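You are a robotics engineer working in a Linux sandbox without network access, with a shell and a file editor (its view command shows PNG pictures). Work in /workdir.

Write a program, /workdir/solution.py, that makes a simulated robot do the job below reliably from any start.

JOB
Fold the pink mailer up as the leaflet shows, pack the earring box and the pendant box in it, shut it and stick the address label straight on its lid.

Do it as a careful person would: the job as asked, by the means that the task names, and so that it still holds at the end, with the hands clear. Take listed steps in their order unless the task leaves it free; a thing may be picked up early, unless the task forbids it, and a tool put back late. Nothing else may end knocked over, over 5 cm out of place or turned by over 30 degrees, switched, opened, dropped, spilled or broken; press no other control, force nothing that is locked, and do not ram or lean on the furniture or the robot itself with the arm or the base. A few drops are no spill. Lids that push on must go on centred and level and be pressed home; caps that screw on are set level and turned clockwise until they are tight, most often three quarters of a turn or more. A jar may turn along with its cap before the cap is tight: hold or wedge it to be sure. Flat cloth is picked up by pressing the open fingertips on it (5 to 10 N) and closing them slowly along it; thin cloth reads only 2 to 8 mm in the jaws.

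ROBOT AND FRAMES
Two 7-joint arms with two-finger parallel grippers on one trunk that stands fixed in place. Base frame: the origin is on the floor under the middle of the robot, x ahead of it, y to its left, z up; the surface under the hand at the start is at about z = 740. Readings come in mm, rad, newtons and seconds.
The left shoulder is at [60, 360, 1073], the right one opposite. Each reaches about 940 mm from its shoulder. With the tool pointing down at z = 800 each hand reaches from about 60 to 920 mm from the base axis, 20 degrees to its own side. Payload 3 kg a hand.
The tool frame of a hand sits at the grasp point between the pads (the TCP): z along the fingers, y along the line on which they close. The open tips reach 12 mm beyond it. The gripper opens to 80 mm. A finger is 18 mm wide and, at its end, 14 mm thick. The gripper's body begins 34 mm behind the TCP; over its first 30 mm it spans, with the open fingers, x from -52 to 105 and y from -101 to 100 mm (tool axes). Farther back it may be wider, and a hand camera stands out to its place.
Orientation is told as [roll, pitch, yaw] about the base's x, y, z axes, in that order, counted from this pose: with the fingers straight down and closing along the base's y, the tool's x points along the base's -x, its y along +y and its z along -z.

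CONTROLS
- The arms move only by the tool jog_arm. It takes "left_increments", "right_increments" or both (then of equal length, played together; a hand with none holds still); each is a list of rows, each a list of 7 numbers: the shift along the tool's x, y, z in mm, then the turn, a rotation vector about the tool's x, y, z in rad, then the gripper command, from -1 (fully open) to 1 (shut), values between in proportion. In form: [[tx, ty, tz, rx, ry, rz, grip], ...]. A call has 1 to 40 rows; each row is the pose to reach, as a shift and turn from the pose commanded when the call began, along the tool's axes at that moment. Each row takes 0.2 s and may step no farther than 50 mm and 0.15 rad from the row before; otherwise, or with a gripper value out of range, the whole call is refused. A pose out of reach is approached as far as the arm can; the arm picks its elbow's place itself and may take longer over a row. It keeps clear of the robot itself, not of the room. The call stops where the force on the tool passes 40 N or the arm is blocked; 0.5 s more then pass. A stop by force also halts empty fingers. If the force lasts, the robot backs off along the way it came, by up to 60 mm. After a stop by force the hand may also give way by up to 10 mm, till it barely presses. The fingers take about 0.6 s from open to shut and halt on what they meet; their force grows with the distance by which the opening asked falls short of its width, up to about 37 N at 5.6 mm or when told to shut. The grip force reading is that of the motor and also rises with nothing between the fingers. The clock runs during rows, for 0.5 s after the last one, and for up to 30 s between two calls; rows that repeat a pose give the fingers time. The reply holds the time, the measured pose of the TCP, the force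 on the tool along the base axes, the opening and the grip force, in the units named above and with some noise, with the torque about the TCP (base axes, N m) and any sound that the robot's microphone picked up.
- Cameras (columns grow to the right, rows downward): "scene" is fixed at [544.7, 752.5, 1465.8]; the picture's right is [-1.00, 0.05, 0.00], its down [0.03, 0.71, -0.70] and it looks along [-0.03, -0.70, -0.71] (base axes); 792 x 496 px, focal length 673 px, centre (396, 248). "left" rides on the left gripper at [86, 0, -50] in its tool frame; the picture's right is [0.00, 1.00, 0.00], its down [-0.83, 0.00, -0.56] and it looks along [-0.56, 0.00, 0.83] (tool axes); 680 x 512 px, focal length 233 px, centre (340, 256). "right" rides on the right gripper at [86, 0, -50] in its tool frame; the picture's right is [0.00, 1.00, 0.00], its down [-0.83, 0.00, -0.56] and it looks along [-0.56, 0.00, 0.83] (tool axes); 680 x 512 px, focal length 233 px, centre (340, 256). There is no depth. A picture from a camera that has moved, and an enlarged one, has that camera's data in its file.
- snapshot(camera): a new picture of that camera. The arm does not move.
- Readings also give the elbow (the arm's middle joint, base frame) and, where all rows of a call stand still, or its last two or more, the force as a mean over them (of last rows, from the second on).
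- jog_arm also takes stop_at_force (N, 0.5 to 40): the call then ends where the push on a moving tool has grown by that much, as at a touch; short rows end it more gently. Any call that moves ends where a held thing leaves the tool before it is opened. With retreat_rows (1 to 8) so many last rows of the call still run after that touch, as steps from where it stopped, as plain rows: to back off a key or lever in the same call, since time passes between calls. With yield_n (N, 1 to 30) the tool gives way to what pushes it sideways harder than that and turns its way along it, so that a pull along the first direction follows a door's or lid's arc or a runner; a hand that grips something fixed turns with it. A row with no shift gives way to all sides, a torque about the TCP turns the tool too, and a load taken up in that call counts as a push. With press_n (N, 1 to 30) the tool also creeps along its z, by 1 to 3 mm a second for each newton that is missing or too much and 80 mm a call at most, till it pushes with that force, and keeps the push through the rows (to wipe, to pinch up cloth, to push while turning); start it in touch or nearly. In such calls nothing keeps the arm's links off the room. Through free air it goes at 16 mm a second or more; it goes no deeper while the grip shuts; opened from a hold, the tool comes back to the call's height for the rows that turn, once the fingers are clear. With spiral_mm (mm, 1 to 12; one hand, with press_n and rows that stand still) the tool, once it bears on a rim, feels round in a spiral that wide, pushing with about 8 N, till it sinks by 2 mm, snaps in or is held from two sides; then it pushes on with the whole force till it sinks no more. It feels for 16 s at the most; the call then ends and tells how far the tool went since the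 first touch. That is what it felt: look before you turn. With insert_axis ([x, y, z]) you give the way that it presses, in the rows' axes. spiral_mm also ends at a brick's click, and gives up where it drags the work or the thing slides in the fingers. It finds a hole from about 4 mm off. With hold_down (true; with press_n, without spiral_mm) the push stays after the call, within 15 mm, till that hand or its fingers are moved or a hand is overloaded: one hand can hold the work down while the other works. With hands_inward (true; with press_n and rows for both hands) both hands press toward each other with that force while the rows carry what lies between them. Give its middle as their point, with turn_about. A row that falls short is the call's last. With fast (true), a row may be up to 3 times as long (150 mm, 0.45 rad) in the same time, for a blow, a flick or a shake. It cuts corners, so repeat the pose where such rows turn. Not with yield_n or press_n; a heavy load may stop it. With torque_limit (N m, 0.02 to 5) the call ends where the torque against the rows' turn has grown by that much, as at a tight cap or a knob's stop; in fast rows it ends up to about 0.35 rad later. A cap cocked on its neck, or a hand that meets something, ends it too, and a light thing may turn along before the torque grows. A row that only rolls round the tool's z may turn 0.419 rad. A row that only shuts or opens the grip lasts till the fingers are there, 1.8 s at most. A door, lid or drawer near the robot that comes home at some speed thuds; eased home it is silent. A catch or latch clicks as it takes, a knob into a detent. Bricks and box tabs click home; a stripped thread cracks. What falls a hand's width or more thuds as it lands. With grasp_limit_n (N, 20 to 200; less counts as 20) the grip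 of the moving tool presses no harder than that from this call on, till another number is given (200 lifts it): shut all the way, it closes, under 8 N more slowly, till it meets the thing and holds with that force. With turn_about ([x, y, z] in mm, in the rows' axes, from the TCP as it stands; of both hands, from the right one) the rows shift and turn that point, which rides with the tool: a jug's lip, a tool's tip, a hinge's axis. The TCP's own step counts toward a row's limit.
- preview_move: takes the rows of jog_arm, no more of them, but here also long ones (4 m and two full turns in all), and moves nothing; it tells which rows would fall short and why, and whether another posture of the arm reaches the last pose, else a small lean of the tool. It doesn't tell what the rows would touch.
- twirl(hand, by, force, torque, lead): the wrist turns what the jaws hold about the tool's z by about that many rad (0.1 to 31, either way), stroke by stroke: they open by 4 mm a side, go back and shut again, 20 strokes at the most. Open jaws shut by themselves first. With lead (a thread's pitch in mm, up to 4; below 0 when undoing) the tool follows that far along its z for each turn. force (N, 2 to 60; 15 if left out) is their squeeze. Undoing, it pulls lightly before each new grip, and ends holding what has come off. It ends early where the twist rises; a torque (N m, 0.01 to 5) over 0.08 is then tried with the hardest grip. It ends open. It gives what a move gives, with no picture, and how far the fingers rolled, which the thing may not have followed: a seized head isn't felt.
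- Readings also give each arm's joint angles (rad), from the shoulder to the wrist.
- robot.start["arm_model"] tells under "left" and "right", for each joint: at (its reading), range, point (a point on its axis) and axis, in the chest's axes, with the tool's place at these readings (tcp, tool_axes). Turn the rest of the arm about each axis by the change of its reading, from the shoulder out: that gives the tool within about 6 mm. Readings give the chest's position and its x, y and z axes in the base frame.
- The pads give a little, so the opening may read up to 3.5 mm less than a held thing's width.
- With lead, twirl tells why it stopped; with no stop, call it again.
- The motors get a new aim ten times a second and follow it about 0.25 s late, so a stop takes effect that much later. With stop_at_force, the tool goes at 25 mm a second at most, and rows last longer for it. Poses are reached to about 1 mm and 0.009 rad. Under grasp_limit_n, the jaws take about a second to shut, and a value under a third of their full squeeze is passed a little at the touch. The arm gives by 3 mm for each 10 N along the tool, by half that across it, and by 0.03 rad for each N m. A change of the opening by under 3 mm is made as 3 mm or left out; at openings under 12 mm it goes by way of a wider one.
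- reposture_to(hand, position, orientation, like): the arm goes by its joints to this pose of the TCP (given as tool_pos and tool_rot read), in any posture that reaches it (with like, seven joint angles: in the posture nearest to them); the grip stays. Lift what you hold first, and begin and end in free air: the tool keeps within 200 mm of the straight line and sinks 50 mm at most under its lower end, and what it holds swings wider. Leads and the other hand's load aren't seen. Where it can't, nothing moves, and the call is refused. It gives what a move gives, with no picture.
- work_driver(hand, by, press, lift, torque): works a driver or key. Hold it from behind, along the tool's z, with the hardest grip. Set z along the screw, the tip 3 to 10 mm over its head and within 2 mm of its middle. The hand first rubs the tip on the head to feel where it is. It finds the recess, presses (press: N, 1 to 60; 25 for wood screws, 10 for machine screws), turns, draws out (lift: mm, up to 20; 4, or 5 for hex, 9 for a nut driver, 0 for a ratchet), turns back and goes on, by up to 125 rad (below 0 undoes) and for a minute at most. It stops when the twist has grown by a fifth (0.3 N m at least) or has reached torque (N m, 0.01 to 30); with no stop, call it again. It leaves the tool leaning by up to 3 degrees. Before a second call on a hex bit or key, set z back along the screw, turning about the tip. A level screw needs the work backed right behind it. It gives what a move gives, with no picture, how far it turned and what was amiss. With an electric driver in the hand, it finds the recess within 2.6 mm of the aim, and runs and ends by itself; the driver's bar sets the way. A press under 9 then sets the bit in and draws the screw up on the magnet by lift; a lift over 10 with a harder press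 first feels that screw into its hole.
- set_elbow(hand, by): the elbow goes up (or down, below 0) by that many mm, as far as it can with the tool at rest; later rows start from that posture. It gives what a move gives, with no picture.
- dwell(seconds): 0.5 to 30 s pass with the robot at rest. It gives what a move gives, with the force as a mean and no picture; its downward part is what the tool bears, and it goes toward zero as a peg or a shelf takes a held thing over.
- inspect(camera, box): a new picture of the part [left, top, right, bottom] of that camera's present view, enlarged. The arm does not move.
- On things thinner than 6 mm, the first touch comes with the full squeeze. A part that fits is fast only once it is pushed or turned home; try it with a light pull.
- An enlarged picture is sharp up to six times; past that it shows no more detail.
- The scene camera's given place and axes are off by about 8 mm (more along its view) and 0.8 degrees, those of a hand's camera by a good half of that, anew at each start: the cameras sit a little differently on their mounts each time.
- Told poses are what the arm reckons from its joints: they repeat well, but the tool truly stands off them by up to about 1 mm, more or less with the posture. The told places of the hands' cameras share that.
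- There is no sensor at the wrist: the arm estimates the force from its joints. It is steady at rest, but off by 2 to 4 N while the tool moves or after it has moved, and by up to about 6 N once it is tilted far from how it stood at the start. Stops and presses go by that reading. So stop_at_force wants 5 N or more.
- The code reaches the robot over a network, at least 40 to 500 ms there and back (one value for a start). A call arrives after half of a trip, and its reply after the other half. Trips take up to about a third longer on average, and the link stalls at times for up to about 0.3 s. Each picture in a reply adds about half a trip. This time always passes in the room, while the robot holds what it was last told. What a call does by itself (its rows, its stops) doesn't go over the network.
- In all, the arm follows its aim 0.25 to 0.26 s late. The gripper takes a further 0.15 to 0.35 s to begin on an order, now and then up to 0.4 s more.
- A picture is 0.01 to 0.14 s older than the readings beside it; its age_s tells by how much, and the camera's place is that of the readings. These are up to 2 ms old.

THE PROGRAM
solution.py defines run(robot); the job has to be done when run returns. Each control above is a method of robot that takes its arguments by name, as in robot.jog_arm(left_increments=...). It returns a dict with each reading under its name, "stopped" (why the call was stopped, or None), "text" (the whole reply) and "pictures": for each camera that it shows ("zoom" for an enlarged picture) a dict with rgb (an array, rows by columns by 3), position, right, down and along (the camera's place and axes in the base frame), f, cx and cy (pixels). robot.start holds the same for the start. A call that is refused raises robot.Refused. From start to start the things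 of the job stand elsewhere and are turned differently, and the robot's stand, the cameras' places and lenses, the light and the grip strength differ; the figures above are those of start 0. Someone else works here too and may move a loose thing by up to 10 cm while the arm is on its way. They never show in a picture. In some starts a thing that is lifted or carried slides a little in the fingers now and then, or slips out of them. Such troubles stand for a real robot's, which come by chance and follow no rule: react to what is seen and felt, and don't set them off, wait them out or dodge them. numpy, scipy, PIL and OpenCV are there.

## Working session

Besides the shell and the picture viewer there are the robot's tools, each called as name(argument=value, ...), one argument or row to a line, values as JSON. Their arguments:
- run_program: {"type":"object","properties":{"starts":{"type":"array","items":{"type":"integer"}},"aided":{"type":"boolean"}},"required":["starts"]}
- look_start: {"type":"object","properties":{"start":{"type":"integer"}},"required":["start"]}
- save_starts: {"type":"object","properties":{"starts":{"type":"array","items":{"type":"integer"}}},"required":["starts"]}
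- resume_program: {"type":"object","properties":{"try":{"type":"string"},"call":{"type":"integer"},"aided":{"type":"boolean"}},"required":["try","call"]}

Start 0 reads:
time_s: 0.0
left_tool_pos: [493.8, 294.4, 1011.0]
left_tool_rot: [0.0, 0.0, 0.0]
left_force: [0.0, 0.0, 0.0]
left_moment: [0.0, 0.0, 0.0]
left_finger_gap: 80.1
left_finger_force: 0.0
left_joint angles: [0.059, -0.248, 0.091, 2.51, 0.03, 0.88, 0.129]
left_elbow: [61.0, 352.0, 1400.0]
right_tool_pos: [481.8, -185.8, 1020.6]
right_tool_rot: [0.0, 0.001, -0.002]
right_force: [0.0, 0.0, 0.0]
right_moment: [0.0, 0.0, 0.0]
right_finger_gap: 80.1
right_finger_force: 0.0
right_joint angles: [0.267, -0.209, 0.122, 2.443, 0.033, 0.909, 0.367]
right_elbow: [71.1, -347.0, 1398.8]
chest position: [0.1, 0.0, 1072.9]
chest axes: [[1.0, 0.0004, 0.0], [-0.0004, 1.0, 0.0], [0.0, 0.0, 1.0]]
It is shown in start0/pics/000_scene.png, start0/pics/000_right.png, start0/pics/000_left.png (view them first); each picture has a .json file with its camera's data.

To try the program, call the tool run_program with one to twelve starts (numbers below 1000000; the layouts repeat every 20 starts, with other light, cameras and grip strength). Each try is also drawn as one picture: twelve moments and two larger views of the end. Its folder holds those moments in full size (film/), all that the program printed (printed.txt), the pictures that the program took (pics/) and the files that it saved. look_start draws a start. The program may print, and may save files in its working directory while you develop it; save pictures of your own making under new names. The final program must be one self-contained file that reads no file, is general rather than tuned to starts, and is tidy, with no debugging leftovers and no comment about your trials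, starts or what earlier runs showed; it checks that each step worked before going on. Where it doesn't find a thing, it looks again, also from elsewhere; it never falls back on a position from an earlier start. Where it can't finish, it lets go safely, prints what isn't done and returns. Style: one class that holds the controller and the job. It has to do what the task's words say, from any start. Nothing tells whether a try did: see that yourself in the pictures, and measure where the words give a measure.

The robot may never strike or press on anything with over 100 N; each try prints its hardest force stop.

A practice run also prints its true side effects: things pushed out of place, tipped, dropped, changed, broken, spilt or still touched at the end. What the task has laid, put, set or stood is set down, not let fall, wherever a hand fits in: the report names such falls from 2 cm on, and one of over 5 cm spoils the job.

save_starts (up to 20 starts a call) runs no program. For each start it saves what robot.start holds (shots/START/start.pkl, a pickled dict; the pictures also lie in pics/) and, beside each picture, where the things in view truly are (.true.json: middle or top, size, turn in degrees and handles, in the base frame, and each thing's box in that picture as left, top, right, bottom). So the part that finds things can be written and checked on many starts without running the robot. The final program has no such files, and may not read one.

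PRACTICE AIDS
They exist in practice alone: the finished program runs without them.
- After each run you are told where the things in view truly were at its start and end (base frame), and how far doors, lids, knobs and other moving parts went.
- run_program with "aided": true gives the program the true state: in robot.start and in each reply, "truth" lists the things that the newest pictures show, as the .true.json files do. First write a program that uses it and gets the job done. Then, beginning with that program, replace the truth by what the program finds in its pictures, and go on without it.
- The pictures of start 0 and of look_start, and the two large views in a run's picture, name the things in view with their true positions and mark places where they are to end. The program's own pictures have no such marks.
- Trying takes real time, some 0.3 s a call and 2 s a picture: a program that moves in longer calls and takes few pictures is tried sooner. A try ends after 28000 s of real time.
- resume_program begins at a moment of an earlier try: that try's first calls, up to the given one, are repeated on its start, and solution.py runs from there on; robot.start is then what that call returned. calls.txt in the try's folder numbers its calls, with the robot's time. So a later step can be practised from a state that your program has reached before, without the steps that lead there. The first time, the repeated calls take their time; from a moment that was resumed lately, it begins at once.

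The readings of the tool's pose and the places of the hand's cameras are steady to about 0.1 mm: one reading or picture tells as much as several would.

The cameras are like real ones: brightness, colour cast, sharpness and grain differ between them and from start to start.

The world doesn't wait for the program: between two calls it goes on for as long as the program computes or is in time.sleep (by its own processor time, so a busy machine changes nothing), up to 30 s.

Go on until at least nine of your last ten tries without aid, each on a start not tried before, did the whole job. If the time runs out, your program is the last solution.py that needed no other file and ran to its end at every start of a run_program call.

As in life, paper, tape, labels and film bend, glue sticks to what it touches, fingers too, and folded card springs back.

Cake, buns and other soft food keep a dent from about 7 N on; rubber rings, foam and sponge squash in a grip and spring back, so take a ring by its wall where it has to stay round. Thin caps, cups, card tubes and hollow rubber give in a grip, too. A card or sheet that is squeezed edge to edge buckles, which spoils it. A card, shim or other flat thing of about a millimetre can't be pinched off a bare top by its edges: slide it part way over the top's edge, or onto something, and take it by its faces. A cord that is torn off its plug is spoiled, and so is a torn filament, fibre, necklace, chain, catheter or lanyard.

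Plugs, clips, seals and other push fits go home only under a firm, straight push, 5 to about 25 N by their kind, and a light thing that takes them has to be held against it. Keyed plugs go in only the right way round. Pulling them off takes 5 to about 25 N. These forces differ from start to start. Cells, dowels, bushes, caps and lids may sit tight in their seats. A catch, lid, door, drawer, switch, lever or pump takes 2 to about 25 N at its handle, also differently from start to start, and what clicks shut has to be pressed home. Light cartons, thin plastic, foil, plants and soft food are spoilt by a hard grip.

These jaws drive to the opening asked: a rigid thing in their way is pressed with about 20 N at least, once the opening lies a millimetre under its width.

```bash
cd /workdir; ls -laR . | head -50; cat start0/pics/*.json; nproc; free -g; python3 -V
```

```text
.:
total 16
drwxr-xr-x  4 agent agent 4096 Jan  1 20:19 .
drwxr-xr-x 22 root  root  4096 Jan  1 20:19 ..
drwxr-xr-x  2 agent agent 4096 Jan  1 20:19 pics
drwxr-xr-x  3 agent agent 4096 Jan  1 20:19 start0

./pics:
total 8
drwxr-xr-x 2 agent agent 4096 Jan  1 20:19 .
drwxr-xr-x 4 agent agent 4096 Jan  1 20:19 ..

./start0:
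total 12
drwxr-xr-x 3 agent agent 4096 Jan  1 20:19 .
drwxr-xr-x 4 agent agent 4096 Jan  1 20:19 ..
drwxr-xr-x 2 agent agent 4096 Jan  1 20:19 pics

./start0/pics:
total 1592
drwxr-xr-x 2 agent agent   4096 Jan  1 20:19 .
drwxr-xr-x 3 agent agent   4096 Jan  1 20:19 ..
-rw-r--r-- 1 agent agent    191 Jan  1  1970 000_left.json
-rw-r--r-- 1 agent agent 483502 Jan  1  1970 000_left.png
-rw-r--r-- 1 agent agent    194 Jan  1  1970 000_right.json
-rw-r--r-- 1 agent agent 553416 Jan  1  1970 000_right.png
-rw-r--r-- 1 agent agent    195 Jan  1  1970 000_scene.json
-rw-r--r-- 1 agent agent 562794 Jan  1  1970 000_scene.png
{"position": [407.3, 294.3, 1061.7], "right": [-0.0024, 1.0, -0.0002], "down": [0.827, 0.002, 0.5622], "along": [0.5622, 0.0012, -0.827], "f": 233.2, "cx": 340.0, "cy": 256.0, "age_s": 0.098}{"position": [396.2, -186.3, 1070.9], "right": [-0.0008, 1.0, 0.0002], "down": [0.8278, 0.0006, 0.5609], "along": [0.5609, 0.0006, -0.8278], "f": 233.2, "cx": 340.0, "cy": 256.0, "age_s": 0.112}{"position": [544.7, 752.5, 1465.8], "right": [-0.9989, 0.0465, 0.0], "down": [0.033, 0.7088, -0.7046], "along": [-0.0327, -0.7038, -0.7096], "f": 672.6, "cx": 396.0, "cy": 248.0, "age_s": 0.126}2
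               total        used        free      shared  buff/cache   available
Mem:               3           0           3           0           0           3
Swap:              0           0           0
Python 3.13.15
```

View /workdir/start0/pics/000_scene.png

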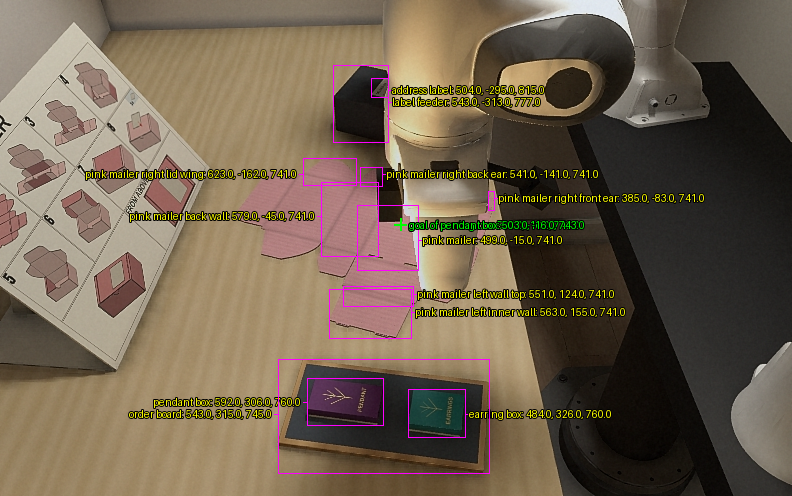

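View /workdir/start0/pics/000_right.png

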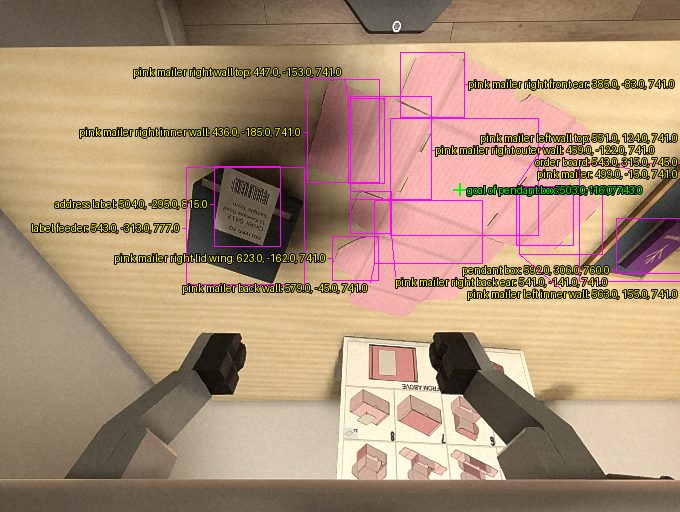

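View /workdir/start0/pics/000_left.png

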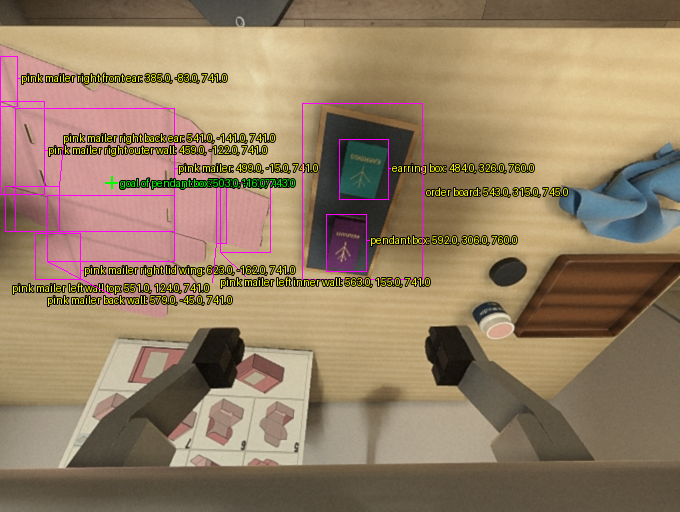

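save_starts(
  starts=[0,1,2,3,4,5,6,7,8,9,10,11,12,13,14,15,16,17,18,19],
)

```text
shots/0: start.pkl, pics/000_scene.true.json, pics/000_right.true.json, pics/000_left.true.json
shots/1: start.pkl, pics/000_scene.true.json, pics/000_right.true.json, pics/000_left.true.json
shots/2: start.pkl, pics/000_scene.true.json, pics/000_right.true.json, pics/000_left.true.json
shots/3: start.pkl, pics/000_scene.true.json, pics/000_right.true.json, pics/000_left.true.json
shots/4: start.pkl, pics/000_scene.true.json, pics/000_right.true.json, pics/000_left.true.json
shots/5: start.pkl, pics/000_scene.true.json, pics/000_right.true.json, pics/000_left.true.json
shots/6: start.pkl, pics/000_scene.true.json, pics/000_right.true.json, pics/000_left.true.json
shots/7: start.pkl, pics/000_scene.true.json, pics/000_right.true.json, pics/000_left.true.json
shots/8: start.pkl, pics/000_scene.true.json, pics/000_right.true.json, pics/000_left.true.json
shots/9: start.pkl, pics/000_scene.true.json, pics/000_right.true.json, pics/000_left.true.json
shots/10: start.pkl, pics/000_scene.true.json, pics/000_right.true.json, pics/000_left.true.json
shots/11: start.pkl, pics/000_scene.true.json, pics/000_right.true.json, pics/000_left.true.json
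shots/12: start.pkl, pics/000_scene.true.json, pics/000_right.true.json, pics/000_left.true.json
shots/13: start.pkl, pics/000_scene.true.json, pics/000_right.true.json, pics/000_left.true.json
shots/14: start.pkl, pics/000_scene.true.json, pics/000_right.true.json, pics/000_left.true.json
shots/15: start.pkl, pics/000_scene.true.json, pics/000_right.true.json, pics/000_left.true.json
shots/16: start.pkl, pics/000_scene.true.json, pics/000_right.true.json, pics/000_left.true.json
shots/17: start.pkl, pics/000_scene.true.json, pics/000_right.true.json, pics/000_left.true.json
shots/18: start.pkl, pics/000_scene.true.json, pics/000_right.true.json, pics/000_left.true.json
shots/19: start.pkl, pics/000_scene.true.json, pics/000_right.true.json, pics/000_left.true.json
```

```bash
cd /workdir; ls -R shots/0; cat shots/0/pics/000_scene.true.json; echo; cat shots/0/pics/000_right.true.json; python3 -c "
import pickle
d=pickle.load(open('shots/0/start.pkl','rb'))
for k,v in d.items():
    if k=='pictures':
        for kk,vv in v.items(): print(kk,{a:(b.shape if a=='rgb' else b) for a,b in vv.items()})
    else: print(k,v)
"; pip list 2>/dev/null
```

```text
shots/0:
pics
start.pkl

shots/0/pics:
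000_left.json
000_left.png
000_left.true.json
000_right.json
000_right.png
000_right.true.json
000_scene.json
000_scene.png
000_scene.true.json
{"time_s": 0.0, "things": [{"name": "pink mailer", "centre": [499.0, -15.0, 741.0], "size": [166.0, 108.0, 3.0], "yaw": -111.0, "tilt": 0, "foot_top_z": [740.0, 743.0], "box": [357, 205, 418, 270]}, {"name": "earring box", "centre": [484.0, 326.0, 760.0], "size": [48.0, 62.0, 18.0], "yaw": -101.0, "tilt": 0, "foot_top_z": [751.0, 769.0], "box": [408, 389, 465, 437]}, {"name": "pink mailer inside", "top": [503.0, -16.0, 743.0], "size": [122.0, 81.0], "yaw": -111.0}, {"name": "pendant box", "centre": [592.0, 306.0, 760.0], "size": [44.0, 85.0, 18.0], "yaw": -101.0, "tilt": 0, "foot_top_z": [751.0, 769.0], "box": [307, 378, 383, 425]}, {"name": "address label", "centre": [504.0, -295.0, 815.0], "size": [60.0, 80.0, 0.0], "yaw": -115.0, "tilt": 0, "foot_top_z": [814.0, 816.0], "box": [371, 78, 388, 97]}, {"name": "order board", "centre": [543.0, 315.0, 745.0], "size": [120.0, 240.0, 11.0], "yaw": -101.0, "tilt": 0, "foot_top_z": [740.0, 751.0], "box": [278, 359, 489, 473]}, {"name": "label feeder", "centre": [543.0, -313.0, 777.0], "size": [120.0, 118.0, 75.0], "yaw": -115.0, "tilt": 0, "foot_top_z": [740.0, 815.0], "box": [333, 65, 388, 142]}, {"name": "pink mailer right inner wall", "centre": [436.0, -185.0, 741.0], "handles": [[428.0, -205.0, 741.0]], "moves": "turns", "axis": [-0.94, 0.35, 0.0], "pivot": [446.0, -156.0, 741.0], "now": 0.0, "shut_open": [90.0, 0.0]}, {"name": "pink mailer right wall top", "centre": [447.0, -153.0, 741.0], "moves": "turns", "axis": [-0.94, 0.35, 0.0], "pivot": [449.0, -150.0, 741.0], "now": 0.0, "shut_open": [90.0, 0.0]}, {"name": "pink mailer right outer wall", "centre": [459.0, -122.0, 741.0], "moves":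 "turns", "axis": [-0.94, 0.35, 0.0], "pivot": [470.0, -93.0, 741.0], "now": -0.0, "shut_open": [90.0, 0.0]}, {"name": "pink mailer right back ear", "centre": [541.0, -141.0, 741.0], "handles": [[531.0, -157.0, 741.0]], "moves": "turns", "axis": [-0.94, 0.35, 0.0], "pivot": [551.0, -120.0, 741.0], "now": 0.0, "shut_open": [90.0, 0.0], "box": [360, 167, 382, 186]}, {"name": "pink mailer left inner wall", "centre": [563.0, 155.0, 741.0], "handles": [[571.0, 175.0, 741.0]], "moves": "turns", "axis": [0.94, -0.35, 0.0], "pivot": [552.0, 127.0, 741.0], "now": 0.0, "shut_open": [90.0, 0.0], "box": [329, 289, 411, 338]}, {"name": "pink mailer right front ear", "centre": [385.0, -83.0, 741.0], "handles": [[382.0, -101.0, 741.0]], "moves": "turns", "axis": [-0.94, 0.35, 0.0], "pivot": [391.0, -60.0, 741.0], "now": -0.0, "shut_open": [90.0, 0.0], "box": [488, 191, 494, 210]}, {"name": "pink mailer right lid wing", "centre": [623.0, -162.0, 741.0], "handles": [[626.0, -186.0, 741.0]], "moves": "turns", "axis": [-0.94, 0.35, 0.0], "pivot": [629.0, -141.0, 741.0], "now": 0.0, "shut_open": [90.0, 0.0], "box": [303, 158, 356, 185]}, {"name": "pink mailer left wall top", "centre": [551.0, 124.0, 741.0], "moves": "turns", "axis": [0.94, -0.35, 0.0], "pivot": [550.0, 120.0, 741.0], "now": 0.0, "shut_open": [90.0, 0.0], "box": [343, 286, 413, 306]}, {"name": "pink mailer back wall", "centre": [579.0, -45.0, 741.0], "moves": "turns", "axis": [-0.35, -0.94, 0.0], "pivot": [550.0, -34.0, 741.0], "now": -0.0, "shut_open": [90.0, 0.0], "box": [321, 182, 378, 256]}]}
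{"time_s": 0.0, "things": [{"name": "pink mailer", "centre": [499.0, -15.0, 741.0], "size": [166.0, 108.0, 3.0], "yaw": -111.0, "tilt": 0, "foot_top_z": [740.0, 743.0], "box": [390, 118, 538, 235]}, {"name": "earring box", "centre": [484.0, 326.0, 760.0], "size": [48.0, 62.0, 18.0], "yaw": -101.0, "tilt": 0, "foot_top_z": [751.0, 769.0]}, {"name": "pink mailer inside", "top": [503.0, -16.0, 743.0], "size": [122.0, 81.0], "yaw": -111.0}, {"name": "pendant box", "centre": [592.0, 306.0, 760.0], "size": [44.0, 85.0, 18.0], "yaw": -101.0, "tilt": 0, "foot_top_z": [751.0, 769.0], "box": [616, 218, 680, 273]}, {"name": "address label", "centre": [504.0, -295.0, 815.0], "size": [60.0, 80.0, 0.0], "yaw": -115.0, "tilt": 0, "foot_top_z": [814.0, 816.0], "box": [214, 166, 280, 246]}, {"name": "order board", "centre": [543.0, 315.0, 745.0], "size": [120.0, 240.0, 11.0], "yaw": -101.0, "tilt": 0, "foot_top_z": [740.0, 751.0], "box": [579, 163, 680, 281]}, {"name": "label feeder", "centre": [543.0, -313.0, 777.0], "size": [120.0, 118.0, 75.0], "yaw": -115.0, "tilt": 0, "foot_top_z": [740.0, 815.0], "box": [186, 167, 304, 284]}, {"name": "pink mailer right inner wall", "centre": [436.0, -185.0, 741.0], "handles": [[428.0, -205.0, 741.0]], "moves": "turns", "axis": [-0.94, 0.35, 0.0], "pivot": [446.0, -156.0, 741.0], "now": 0.0, "shut_open": [90.0, 0.0], "box": [307, 79, 379, 182]}, {"name": "pink mailer right wall top", "centre": [447.0, -153.0, 741.0], "moves": "turns", "axis": [-0.94, 0.35, 0.0], "pivot": [449.0, -150.0, 741.0], "now": 0.0, "shut_open": [90.0, 0.0], "box": [348, 98, 384, 183]}, {"name": "pink mailer right outer wall", "centre": [459.0, -122.0, 741.0], "moves": "turns", "axis": [-0.94, 0.35, 0.0], "pivot": [470.0, -93.0, 741.0], "now": -0.0, "shut_open": [90.0, 0.0],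 "box": [350, 96, 431, 199]}, {"name": "pink mailer right back ear", "centre": [541.0, -141.0, 741.0], "handles": [[531.0, -157.0, 741.0]], "moves": "turns", "axis": [-0.94, 0.35, 0.0], "pivot": [551.0, -120.0, 741.0], "now": 0.0, "shut_open": [90.0, 0.0], "box": [350, 191, 391, 233]}, {"name": "pink mailer left inner wall", "centre": [563.0, 155.0, 741.0], "handles": [[571.0, 175.0, 741.0]], "moves": "turns", "axis": [0.94, -0.35, 0.0], "pivot": [552.0, 127.0, 741.0], "now": 0.0, "shut_open": [90.0, 0.0], "box": [519, 187, 602, 254]}, {"name": "pink mailer right front ear", "centre": [385.0, -83.0, 741.0], "handles": [[382.0, -101.0, 741.0]], "moves": "turns", "axis": [-0.94, 0.35, 0.0], "pivot": [391.0, -60.0, 741.0], "now": -0.0, "shut_open": [90.0, 0.0], "box": [400, 52, 464, 117]}, {"name": "pink mailer right lid wing", "centre": [623.0, -162.0, 741.0], "handles": [[626.0, -186.0, 741.0]], "moves": "turns", "axis": [-0.94, 0.35, 0.0], "pivot": [629.0, -141.0, 741.0], "now": 0.0, "shut_open": [90.0, 0.0], "box": [332, 236, 378, 280]}, {"name": "pink mailer left wall top", "centre": [551.0, 124.0, 741.0], "moves": "turns", "axis": [0.94, -0.35, 0.0], "pivot": [550.0, 120.0, 741.0], "now": 0.0, "shut_open": [90.0, 0.0], "box": [516, 186, 573, 245]}, {"name": "pink mailer back wall", "centre": [579.0, -45.0, 741.0], "moves": "turns", "axis": [-0.35, -0.94, 0.0], "pivot": [550.0, -34.0, 741.0], "now": -0.0, "shut_open": [90.0, 0.0], "box": [374, 200, 482, 263]}]}stopped None
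text time_s: 0.0
left_tool_pos: [493.8, 294.4, 1011.0]
left_tool_rot: [0.0, 0.0, 0.0]
left_force: [0.0, 0.0, 0.0]
left_moment: [0.0, 0.0, 0.0]
left_finger_gap: 80.1
left_finger_force: 0.0
left_joint angles: [0.059, -0.248, 0.091, 2.51, 0.03, 0.88, 0.129]
left_elbow: [61.0, 352.0, 1400.0]
right_tool_pos: [481.8, -185.8, 1020.6]
right_tool_rot: [0.0, 0.001, -0.002]
right_force: [0.0, 0.0, 0.0]
right_moment: [0.0, 0.0, 0.0]
right_finger_gap: 80.1
right_finger_force: 0.0
right_joint angles: [0.267, -0.209, 0.122, 2.443, 0.033, 0.909, 0.367]
right_elbow: [71.1, -347.0, 1398.8]
chest position: [0.1, 0.0, 1072.9]
chest axes: [[1.0, 0.0004, 0.0], [-0.0004, 1.0, 0.0], [0.0, 0.0, 1.0]]
time_s 0.0
left_tool_pos [493.8, 294.4, 1011.0]
left_tool_rot [0.0, 0.0, 0.0]
left_force [0.0, 0.0, 0.0]
left_moment [0.0, 0.0, 0.0]
left_finger_gap 80.1
left_finger_force 0.0
left_joint angles [0.059, -0.248, 0.091, 2.51, 0.03, 0.88, 0.129]
left_elbow [61.0, 352.0, 1400.0]
right_tool_pos [481.8, -185.8, 1020.6]
right_tool_rot [0.0, 0.001, -0.002]
right_force [0.0, 0.0, 0.0]
right_moment [0.0, 0.0, 0.0]
right_finger_gap 80.1
right_finger_force 0.0
right_joint angles [0.267, -0.209, 0.122, 2.443, 0.033, 0.909, 0.367]
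right_elbow [71.1, -347.0, 1398.8]
chest position [0.1, 0.0, 1072.9]
chest axes [[1.0, 0.0004, 0.0], [-0.0004, 1.0, 0.0], [0.0, 0.0, 1.0]]
scene {'position': array([ 544.7,  752.5, 1465.8]), 'right': array([-0.9989,  0.0465,  0.    ]), 'down': array([ 0.033 ,  0.7088, -0.7046]), 'along': array([-0.0327, -0.7038, -0.7096]), 'f': 672.6, 'cx': 396.0, 'cy': 248.0, 'age_s': 0.126, 'rgb': (496, 792, 3)}
right {'position': array([ 396.2, -186.3, 1070.9]), 'right': array([-8.e-04,  1.e+00,  2.e-04]), 'down': array([8.278e-01, 6.000e-04, 5.609e-01]), 'along': array([ 5.609e-01,  6.000e-04, -8.278e-01]), 'f': 233.2, 'cx': 340.0, 'cy': 256.0, 'age_s': 0.112, 'rgb': (512, 680, 3)}
left {'position': array([ 407.3,  294.3, 1061.7]), 'right': array([-2.4e-03,  1.0e+00, -2.0e-04]), 'down': array([0.827 , 0.002 , 0.5622]), 'along': array([ 0.5622,  0.0012, -0.827 ]), 'f': 233.2, 'cx': 340.0, 'cy': 256.0, 'age_s': 0.098, 'rgb': (512, 680, 3)}
arm_model {'left': {'at': [0.05934, -0.24801, 0.09041, 2.50996, 0.0288, 0.87947, 0.12863], 'range': [[-2.86234, 2.86234], [-1.72788, 1.72788], [-2.86234, 2.86234], [0.10472, 3.03687], [-2.86234, 2.86234], [-0.57596, 3.12414], [-3.64774, 2.07694]], 'point': [[60.0, 360.0, 0.0], [60.0, 360.0, 0.0], [-17.5, 364.6, 306.3], [61.6, 352.4, 326.5], [406.7, 305.4, 145.0], [406.7, 305.4, 145.0], [494.0, 294.1, 38.0]], 'axis': [[0.0, 0.0, -1.0], [0.0593, 0.9982, 0.0], [0.2451, -0.0146, -0.9694], [0.1464, 0.989, 0.0222], [-0.7637, 0.0988, 0.638], [0.1282, 0.9917, -0.0001], [0.0005, 0.0, 1.0]], 'slides': [False, False, False, False, False, False, False], 'tcp': [493.9, 294.1, -62.0], 'tool_axes': [[-1.0, 0.0, 0.0005], [0.0, 1.0, 0.0], [-0.0005, 0.0, -1.0]]}, 'right': {'at': [0.26738, -0.21014, 0.1213, 2.44346, 0.03334, 0.90862, 0.36704], 'range': [[-2.86234, 2.86234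], [-1.72788, 1.72788], [-2.86234, 2.86234], [0.10472, 3.03687], [-2.86234, 2.86234], [-0.57596, 3.12414], [-3.64774, 2.07694]], 'point': [[60.0, -360.0, 0.0], [60.0, -360.0, 0.0], [-3.6, -377.4, 309.0], [71.0, -346.6, 326.1], [399.9, -217.6, 154.5], [399.9, -217.6, 154.5], [481.9, -186.1, 47.4]], 'axis': [[0.0, 0.0, 1.0], [-0.2642, 0.9645, 0.0], [-0.2012, -0.0551, 0.978], [-0.3765, 0.9261, -0.0253], [0.7354, 0.2822, -0.6161], [-0.3575, 0.9339, 0.001], [-0.0018, 0.0003, -1.0]], 'slides': [False, False, False, False, False, False, False], 'tcp': [481.7, -186.1, -52.6], 'tool_axes': [[-1.0, 0.0014, 0.0018], [0.0014, 1.0, 0.0003], [-0.0018, 0.0003, -1.0]]}}
```

```bash
cd /workdir; cat > /tmp/sum.py <<'E'
import json,glob
for s in range(20):
    th={}
    for c in ['scene','left','right']:
        for t in json.load(open(f'shots/{s}/pics/000_{c}.true.json'))['things']:
            th.setdefault(t['name'],t)
    print('==',s)
    for n,t in th.items():
        if 'moves' in t: continue
        print('  ',n,t.get('centre',t.get('top')),t['size'],t['yaw'],t.get('foot_top_z'))
    print('  ',[n.replace('pink mailer ','') for n,t in th.items() if 'moves' in t])
E
python3 /tmp/sum.py; python3 -c "
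import importlib
for m in ['numpy','scipy','cv2','PIL','matplotlib','mujoco','numba','skimage']:
    try: print(m, importlib.import_module(m).__version__)
    except Exception as e: print(m,'no')
"
```

```text
== 0
   pink mailer [499.0, -15.0, 741.0] [166.0, 108.0, 3.0] -111.0 [740.0, 743.0]
   earring box [484.0, 326.0, 760.0] [48.0, 62.0, 18.0] -101.0 [751.0, 769.0]
   pink mailer inside [503.0, -16.0, 743.0] [122.0, 81.0] -111.0 None
   pendant box [592.0, 306.0, 760.0] [44.0, 85.0, 18.0] -101.0 [751.0, 769.0]
   address label [504.0, -295.0, 815.0] [60.0, 80.0, 0.0] -115.0 [814.0, 816.0]
   order board [543.0, 315.0, 745.0] [120.0, 240.0, 11.0] -101.0 [740.0, 751.0]
   label feeder [543.0, -313.0, 777.0] [120.0, 118.0, 75.0] -115.0 [740.0, 815.0]
   ['right inner wall', 'right wall top', 'right outer wall', 'right back ear', 'left inner wall', 'right front ear', 'right lid wing', 'left wall top', 'back wall']
== 1
   pink mailer [489.0, -33.0, 741.0] [166.0, 108.0, 3.0] -53.0 [740.0, 743.0]
   earring box [480.0, 288.0, 760.0] [48.0, 62.0, 18.0] -89.0 [751.0, 769.0]
   pink mailer inside [492.0, -31.0, 743.0] [122.0, 81.0] -53.0 None
   pendant box [590.0, 290.0, 760.0] [44.0, 85.0, 18.0] -89.0 [751.0, 769.0]
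   address label [519.0, -320.0, 815.0] [60.0, 80.0, 0.0] -108.0 [814.0, 816.0]
   label feeder [560.0, -333.0, 777.0] [120.0, 118.0, 75.0] -108.0 [740.0, 815.0]
   order board [540.0, 289.0, 745.0] [120.0, 240.0, 11.0] -89.0 [740.0, 751.0]
   ['right front ear', 'right outer wall', 'right wall top', 'right inner wall', 'front wall', 'right back ear', 'back wall', 'left front ear', 'right lid wing']
== 2
   pink mailer [476.0, -40.0, 741.0] [166.0, 108.0, 3.0] -73.0 [740.0, 743.0]
   earring box [490.0, 332.0, 760.0] [48.0, 62.0, 18.0] -98.0 [751.0, 769.0]
   pink mailer inside [480.0, -39.0, 743.0] [122.0, 81.0] -73.0 None
   pendant box [599.0, 317.0, 760.0] [44.0, 85.0, 18.0] -98.0 [751.0, 769.0]
   address label [546.0, -328.0, 815.0] [60.0, 80.0, 0.0] -65.0 [814.0, 816.0]
   label feeder [585.0, -311.0, 777.0] [120.0, 118.0, 75.0] -65.0 [740.0, 815.0]
   order board [549.0, 324.0, 745.0] [120.0, 240.0, 11.0] -98.0 [740.0, 751.0]
   ['right inner wall', 'right wall top', 'right back ear', 'right outer wall', 'left inner wall', 'right lid wing', 'left wall top', 'left back ear', 'right front ear']
== 3
   pink mailer [493.0, -17.0, 741.0] [166.0, 108.0, 3.0] -85.0 [740.0, 743.0]
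   earring box [504.0, 319.0, 760.0] [48.0, 62.0, 18.0] -72.0 [751.0, 769.0]
   pink mailer inside [497.0, -17.0, 743.0] [122.0, 81.0] -85.0 None
   pendant box [609.0, 353.0, 760.0] [44.0, 85.0, 18.0] -72.0 [751.0, 769.0]
   address label [529.0, -309.0, 815.0] [60.0, 80.0, 0.0] -62.0 [814.0, 816.0]
   label feeder [567.0, -289.0, 777.0] [120.0, 118.0, 75.0] -62.0 [740.0, 815.0]
   order board [561.0, 338.0, 745.0] [120.0, 240.0, 11.0] -72.0 [740.0, 751.0]
   ['right back ear', 'right lid wing', 'right wall top', 'right outer wall', 'right inner wall', 'back wall', 'left inner wall', 'lid', 'left wall top']
== 4
   pink mailer [515.0, -1.0, 741.0] [166.0, 108.0, 3.0] -78.0 [740.0, 743.0]
   earring box [508.0, 299.0, 760.0] [48.0, 62.0, 18.0] -105.0 [751.0, 769.0]
   pink mailer inside [519.0, 0.0, 743.0] [122.0, 81.0] -78.0 None
   pendant box [614.0, 269.0, 760.0] [44.0, 85.0, 18.0] -105.0 [751.0, 769.0]
   address label [561.0, -309.0, 815.0] [60.0, 80.0, 0.0] -112.0 [814.0, 816.0]
   order board [566.0, 283.0, 745.0] [120.0, 240.0, 11.0] -105.0 [740.0, 751.0]
   label feeder [601.0, -325.0, 777.0] [120.0, 118.0, 75.0] -112.0 [740.0, 815.0]
   ['left inner wall', 'left wall top', 'left back ear', 'left outer wall', 'left lid wing', 'left front ear', 'right inner wall', 'right wall top', 'back wall']
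== 5
   pink mailer [474.0, -27.0, 741.0] [166.0, 108.0, 3.0] -89.0 [740.0, 743.0]
   earring box [486.0, 299.0, 760.0] [48.0, 62.0, 18.0] -100.0 [751.0, 769.0]
   pink mailer inside [478.0, -27.0, 743.0] [122.0, 81.0] -89.0 None
   pendant box [594.0, 280.0, 760.0] [44.0, 85.0, 18.0] -100.0 [751.0, 769.0]
   address label [566.0, -322.0, 815.0] [60.0, 80.0, 0.0] -59.0 [814.0, 816.0]
   order board [545.0, 289.0, 745.0] [120.0, 240.0, 11.0] -100.0 [740.0, 751.0]
   label feeder [603.0, -299.0, 777.0] [120.0, 118.0, 75.0] -59.0 [740.0, 815.0]
   ['left inner wall', 'left wall top', 'right back ear', 'right outer wall', 'right wall top', 'right inner wall', 'left outer wall', 'right lid wing', 'back wall']
== 6
   pink mailer [486.0, 5.0, 741.0] [166.0, 108.0, 3.0] -65.0 [740.0, 743.0]
   earring box [491.0, 308.0, 760.0] [48.0, 62.0, 18.0] -66.0 [751.0, 769.0]
   pink mailer inside [490.0, 6.0, 743.0] [122.0, 81.0] -65.0 None
   pendant box [591.0, 353.0, 760.0] [44.0, 85.0, 18.0] -66.0 [751.0, 769.0]
   address label [487.0, -319.0, 815.0] [60.0, 80.0, 0.0] -79.0 [814.0, 816.0]
   order board [546.0, 332.0, 745.0] [120.0, 240.0, 11.0] -66.0 [740.0, 751.0]
   label feeder [529.0, -311.0, 777.0] [120.0, 118.0, 75.0] -79.0 [740.0, 815.0]
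   ['left inner wall', 'left wall top', 'left back ear', 'left outer wall', 'left lid wing', 'right wall top', 'right outer wall', 'right inner wall', 'right front ear']
== 7
   pink mailer [491.0, -16.0, 741.0] [166.0, 108.0, 3.0] -67.0 [740.0, 743.0]
   earring box [502.0, 297.0, 760.0] [48.0, 62.0, 18.0] -89.0 [751.0, 769.0]
   pink mailer inside [495.0, -14.0, 743.0] [122.0, 81.0] -67.0 None
   pendant box [612.0, 299.0, 760.0] [44.0, 85.0, 18.0] -89.0 [751.0, 769.0]
   address label [536.0, -314.0, 815.0] [60.0, 80.0, 0.0] -74.0 [814.0, 816.0]
   order board [562.0, 298.0, 745.0] [120.0, 240.0, 11.0] -89.0 [740.0, 751.0]
   label feeder [578.0, -302.0, 777.0] [120.0, 118.0, 75.0] -74.0 [740.0, 815.0]
   ['left lid wing', 'right wall top', 'right inner wall', 'right outer wall', 'left back ear', 'right front ear', 'left inner wall', 'right back ear', 'left wall top']
== 8
   pink mailer [494.0, 24.0, 741.0] [166.0, 108.0, 3.0] -63.0 [740.0, 743.0]
   earring box [506.0, 353.0, 760.0] [48.0, 62.0, 18.0] -112.0 [751.0, 769.0]
   pink mailer inside [498.0, 26.0, 743.0] [122.0, 81.0] -63.0 None
   pendant box [608.0, 311.0, 760.0] [44.0, 85.0, 18.0] -112.0 [751.0, 769.0]
   address label [563.0, -308.0, 815.0] [60.0, 80.0, 0.0] -84.0 [814.0, 816.0]
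   order board [561.0, 330.0, 745.0] [120.0, 240.0, 11.0] -112.0 [740.0, 751.0]
   label feeder [605.0, -304.0, 777.0] [120.0, 118.0, 75.0] -84.0 [740.0, 815.0]
   ['left inner wall', 'left back ear', 'left wall top', 'left outer wall', 'left lid wing', 'left front ear', 'back wall', 'lid', 'right inner wall']
== 9
   pink mailer [504.0, 39.0, 741.0] [166.0, 108.0, 3.0] -77.0 [740.0, 743.0]
   earring box [487.0, 335.0, 760.0] [48.0, 62.0, 18.0] -87.0 [751.0, 769.0]
   pink mailer inside [508.0, 40.0, 743.0] [122.0, 81.0] -77.0 None
   pendant box [597.0, 341.0, 760.0] [44.0, 85.0, 18.0] -87.0 [751.0, 769.0]
   address label [493.0, -330.0, 815.0] [60.0, 80.0, 0.0] -68.0 [814.0, 816.0]
   order board [547.0, 338.0, 745.0] [120.0, 240.0, 11.0] -87.0 [740.0, 751.0]
   label feeder [533.0, -314.0, 777.0] [120.0, 118.0, 75.0] -68.0 [740.0, 815.0]
   ['right inner wall', 'right wall top', 'right back ear', 'right outer wall', 'right lid wing', 'left inner wall', 'right front ear', 'left wall top', 'back wall']
== 10
   pink mailer [487.0, -14.0, 741.0] [166.0, 108.0, 3.0] -85.0 [740.0, 743.0]
   earring box [505.0, 306.0, 760.0] [48.0, 62.0, 18.0] -78.0 [751.0, 769.0]
   pink mailer inside [491.0, -14.0, 743.0] [122.0, 81.0] -85.0 None
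   pendant box [613.0, 329.0, 760.0] [44.0, 85.0, 18.0] -78.0 [751.0, 769.0]
   address label [524.0, -294.0, 815.0] [60.0, 80.0, 0.0] -103.0 [814.0, 816.0]
   label feeder [566.0, -303.0, 777.0] [120.0, 118.0, 75.0] -103.0 [740.0, 815.0]
   order board [564.0, 319.0, 745.0] [120.0, 240.0, 11.0] -78.0 [740.0, 751.0]
   ['right wall top', 'right outer wall', 'right back ear', 'right inner wall', 'right front ear', 'right lid wing', 'back wall', 'lid', 'front wall']
== 11
   pink mailer [511.0, 27.0, 741.0] [166.0, 108.0, 3.0] -109.0 [740.0, 743.0]
   earring box [455.0, 313.0, 760.0] [48.0, 62.0, 18.0] -75.0 [751.0, 769.0]
   pink mailer inside [514.0, 26.0, 743.0] [122.0, 81.0] -109.0 None
   pendant box [561.0, 342.0, 760.0] [44.0, 85.0, 18.0] -75.0 [751.0, 769.0]
   address label [540.0, -343.0, 815.0] [60.0, 80.0, 0.0] -75.0 [814.0, 816.0]
   order board [513.0, 329.0, 745.0] [120.0, 240.0, 11.0] -75.0 [740.0, 751.0]
   label feeder [582.0, -333.0, 777.0] [120.0, 118.0, 75.0] -75.0 [740.0, 815.0]
   ['left inner wall', 'left wall top', 'left front ear', 'left outer wall', 'left back ear', 'front wall', 'right inner wall', 'right back ear', 'right wall top']
== 12
   pink mailer [473.0, -28.0, 741.0] [166.0, 108.0, 3.0] -69.0 [740.0, 743.0]
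   earring box [534.0, 352.0, 760.0] [48.0, 62.0, 18.0] -114.0 [751.0, 769.0]
   pink mailer inside [477.0, -26.0, 743.0] [122.0, 81.0] -69.0 None
   pendant box [635.0, 307.0, 760.0] [44.0, 85.0, 18.0] -114.0 [751.0, 769.0]
   address label [558.0, -312.0, 815.0] [60.0, 80.0, 0.0] -65.0 [814.0, 816.0]
   order board [589.0, 328.0, 745.0] [120.0, 240.0, 11.0] -114.0 [740.0, 751.0]
   label feeder [597.0, -294.0, 777.0] [120.0, 118.0, 75.0] -65.0 [740.0, 815.0]
   ['right outer wall', 'right wall top', 'right inner wall', 'right front ear', 'right back ear', 'front wall', 'back wall', 'right lid wing', 'left lid wing']
== 13
   pink mailer [505.0, 15.0, 741.0] [166.0, 108.0, 3.0] -96.0 [740.0, 743.0]
   earring box [524.0, 349.0, 760.0] [48.0, 62.0, 18.0] -100.0 [751.0, 769.0]
   pink mailer inside [509.0, 15.0, 743.0] [122.0, 81.0] -96.0 None
   pendant box [632.0, 329.0, 760.0] [44.0, 85.0, 18.0] -100.0 [751.0, 769.0]
   address label [504.0, -331.0, 815.0] [60.0, 80.0, 0.0] -61.0 [814.0, 816.0]
   label feeder [541.0, -310.0, 777.0] [120.0, 118.0, 75.0] -61.0 [740.0, 815.0]
   order board [583.0, 338.0, 745.0] [120.0, 240.0, 11.0] -100.0 [740.0, 751.0]
   ['left inner wall', 'left wall top', 'right lid wing', 'right back ear', 'left outer wall', 'right inner wall', 'left front ear', 'left back ear', 'right wall top']
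== 14
   pink mailer [511.0, -32.0, 741.0] [166.0, 108.0, 3.0] -104.0 [740.0, 743.0]
   earring box [495.0, 351.0, 760.0] [48.0, 62.0, 18.0] -103.0 [751.0, 769.0]
   pink mailer inside [515.0, -33.0, 743.0] [122.0, 81.0] -104.0 None
   pendant box [602.0, 326.0, 760.0] [44.0, 85.0, 18.0] -103.0 [751.0, 769.0]
   address label [538.0, -306.0, 815.0] [60.0, 80.0, 0.0] -99.0 [814.0, 816.0]
   order board [553.0, 337.0, 745.0] [120.0, 240.0, 11.0] -103.0 [740.0, 751.0]
   label feeder [581.0, -313.0, 777.0] [120.0, 118.0, 75.0] -99.0 [740.0, 815.0]
   black jar lid [660.0, 590.0, 747.0] [55.0, 55.0, 14.0] 90.0 [740.0, 754.0]
   ['right inner wall', 'right wall top', 'right outer wall', 'right back ear', 'left inner wall', 'right lid wing', 'left wall top', 'right front ear']
== 15
   pink mailer [510.0, -30.0, 741.0] [166.0, 108.0, 3.0] -100.0 [740.0, 743.0]
   earring box [483.0, 325.0, 760.0] [48.0, 62.0, 18.0] -99.0 [751.0, 769.0]
   pink mailer inside [514.0, -30.0, 743.0] [122.0, 81.0] -100.0 None
   pendant box [592.0, 309.0, 760.0] [44.0, 85.0, 18.0] -99.0 [751.0, 769.0]
   address label [560.0, -311.0, 815.0] [60.0, 80.0, 0.0] -105.0 [814.0, 816.0]
   label feeder [601.0, -322.0, 777.0] [120.0, 118.0, 75.0] -105.0 [740.0, 815.0]
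   ['right lid wing', 'right back ear', 'lid', 'back wall', 'tuck flap', 'right outer wall', 'right wall top', 'right inner wall', 'left lid wing', 'left back ear']
== 16
   pink mailer [473.0, -6.0, 741.0] [166.0, 108.0, 3.0] -65.0 [740.0, 743.0]
   earring box [489.0, 330.0, 760.0] [48.0, 62.0, 18.0] -86.0 [751.0, 769.0]
   pink mailer inside [476.0, -4.0, 743.0] [122.0, 81.0] -65.0 None
   pendant box [599.0, 338.0, 760.0] [44.0, 85.0, 18.0] -86.0 [751.0, 769.0]
   address label [543.0, -299.0, 815.0] [60.0, 80.0, 0.0] -102.0 [814.0, 816.0]
   order board [549.0, 334.0, 745.0] [120.0, 240.0, 11.0] -86.0 [740.0, 751.0]
   ['right outer wall', 'right wall top', 'right back ear', 'right inner wall', 'left inner wall', 'right front ear', 'left back ear', 'left wall top', 'back wall', 'left outer wall']
== 17
   pink mailer [478.0, -8.0, 741.0] [166.0, 108.0, 3.0] -93.0 [740.0, 743.0]
   earring box [499.0, 317.0, 760.0] [48.0, 62.0, 18.0] -87.0 [751.0, 769.0]
   pink mailer inside [482.0, -8.0, 743.0] [122.0, 81.0] -93.0 None
   pendant box [609.0, 323.0, 760.0] [44.0, 85.0, 18.0] -87.0 [751.0, 769.0]
   address label [530.0, -325.0, 815.0] [60.0, 80.0, 0.0] -87.0 [814.0, 816.0]
   order board [559.0, 320.0, 745.0] [120.0, 240.0, 11.0] -87.0 [740.0, 751.0]
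   label feeder [573.0, -323.0, 777.0] [120.0, 118.0, 75.0] -87.0 [740.0, 815.0]
   ['right lid wing', 'right back ear', 'left inner wall', 'right inner wall', 'right wall top', 'right outer wall', 'lid', 'left wall top', 'back wall']
== 18
   pink mailer [510.0, 23.0, 741.0] [166.0, 108.0, 3.0] -113.0 [740.0, 743.0]
   earring box [504.0, 337.0, 760.0] [48.0, 62.0, 18.0] -97.0 [751.0, 769.0]
   pink mailer inside [513.0, 21.0, 743.0] [122.0, 81.0] -113.0 None
   pendant box [614.0, 324.0, 760.0] [44.0, 85.0, 18.0] -97.0 [751.0, 769.0]
   address label [517.0, -332.0, 815.0] [60.0, 80.0, 0.0] -77.0 [814.0, 816.0]
   order board [564.0, 330.0, 745.0] [120.0, 240.0, 11.0] -97.0 [740.0, 751.0]
   ['left front ear', 'left inner wall', 'right back ear', 'left wall top', 'right outer wall', 'right wall top', 'left outer wall', 'right inner wall', 'right lid wing', 'back wall']
== 19
   pink mailer [487.0, 14.0, 741.0] [166.0, 108.0, 3.0] -93.0 [740.0, 743.0]
   earring box [492.0, 302.0, 760.0] [48.0, 62.0, 18.0] -78.0 [751.0, 769.0]
   pink mailer inside [491.0, 14.0, 743.0] [122.0, 81.0] -93.0 None
   pendant box [600.0, 325.0, 760.0] [44.0, 85.0, 18.0] -78.0 [751.0, 769.0]
   address label [512.0, -291.0, 815.0] [60.0, 80.0, 0.0] -103.0 [814.0, 816.0]
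   order board [551.0, 315.0, 745.0] [120.0, 240.0, 11.0] -78.0 [740.0, 751.0]
   label feeder [553.0, -301.0, 777.0] [120.0, 118.0, 75.0] -103.0 [740.0, 815.0]
   ['left inner wall', 'left wall top', 'left outer wall', 'right lid wing', 'left front ear', 'right back ear', 'left back ear', 'lid', 'tuck flap']
numpy 2.3.5
scipy 1.16.1
cv2 4.12.0
PIL 12.3.0
matplotlib no
mujoco 3.10.0
numba no
skimage no
```

```bash
cd /workdir; mkdir -p tmp; cat > tmp/mont.py <<'E'
import sys,cv2,numpy as np
def mont(files,out,cols,scale=1.0,labels=None):
    ims=[]
    for i,f in enumerate(files):
        im=cv2.imread(f) if isinstance(f,str) else f
        im=cv2.resize(im,None,fx=scale,fy=scale,interpolation=cv2.INTER_AREA if scale<1 else cv2.INTER_CUBIC)
        lab=labels[i] if labels else (f.split('/')[-1] if isinstance(f,str) else str(i))
        cv2.putText(im,lab,(3,14),0,0.5,(0,255,255),1)
        ims.append(im)
    h=max(i.shape[0] for i in ims);w=max(i.shape[1] for i in ims)
    rows=(len(ims)+cols-1)//cols
    M=np.zeros((rows*h,cols*w,3),np.uint8)
    for k,im in enumerate(ims):
        M[k//cols*h:k//cols*h+im.shape[0],k%cols*w:k%cols*w+im.shape[1]]=im
    cv2.imwrite(out,M)
if __name__=='__main__':
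    mont(sys.argv[4:],sys.argv[1],int(sys.argv[2]),float(sys.argv[3]))
E
python3 -c "
import sys; sys.path.insert(0,'tmp')
from mont import mont
mont([f'shots/{s}/pics/000_scene.png' for s in range(20)],'tmp/m.png',4,0.5,[str(s) for s in range(20)])"
```

```text
(no output)
```

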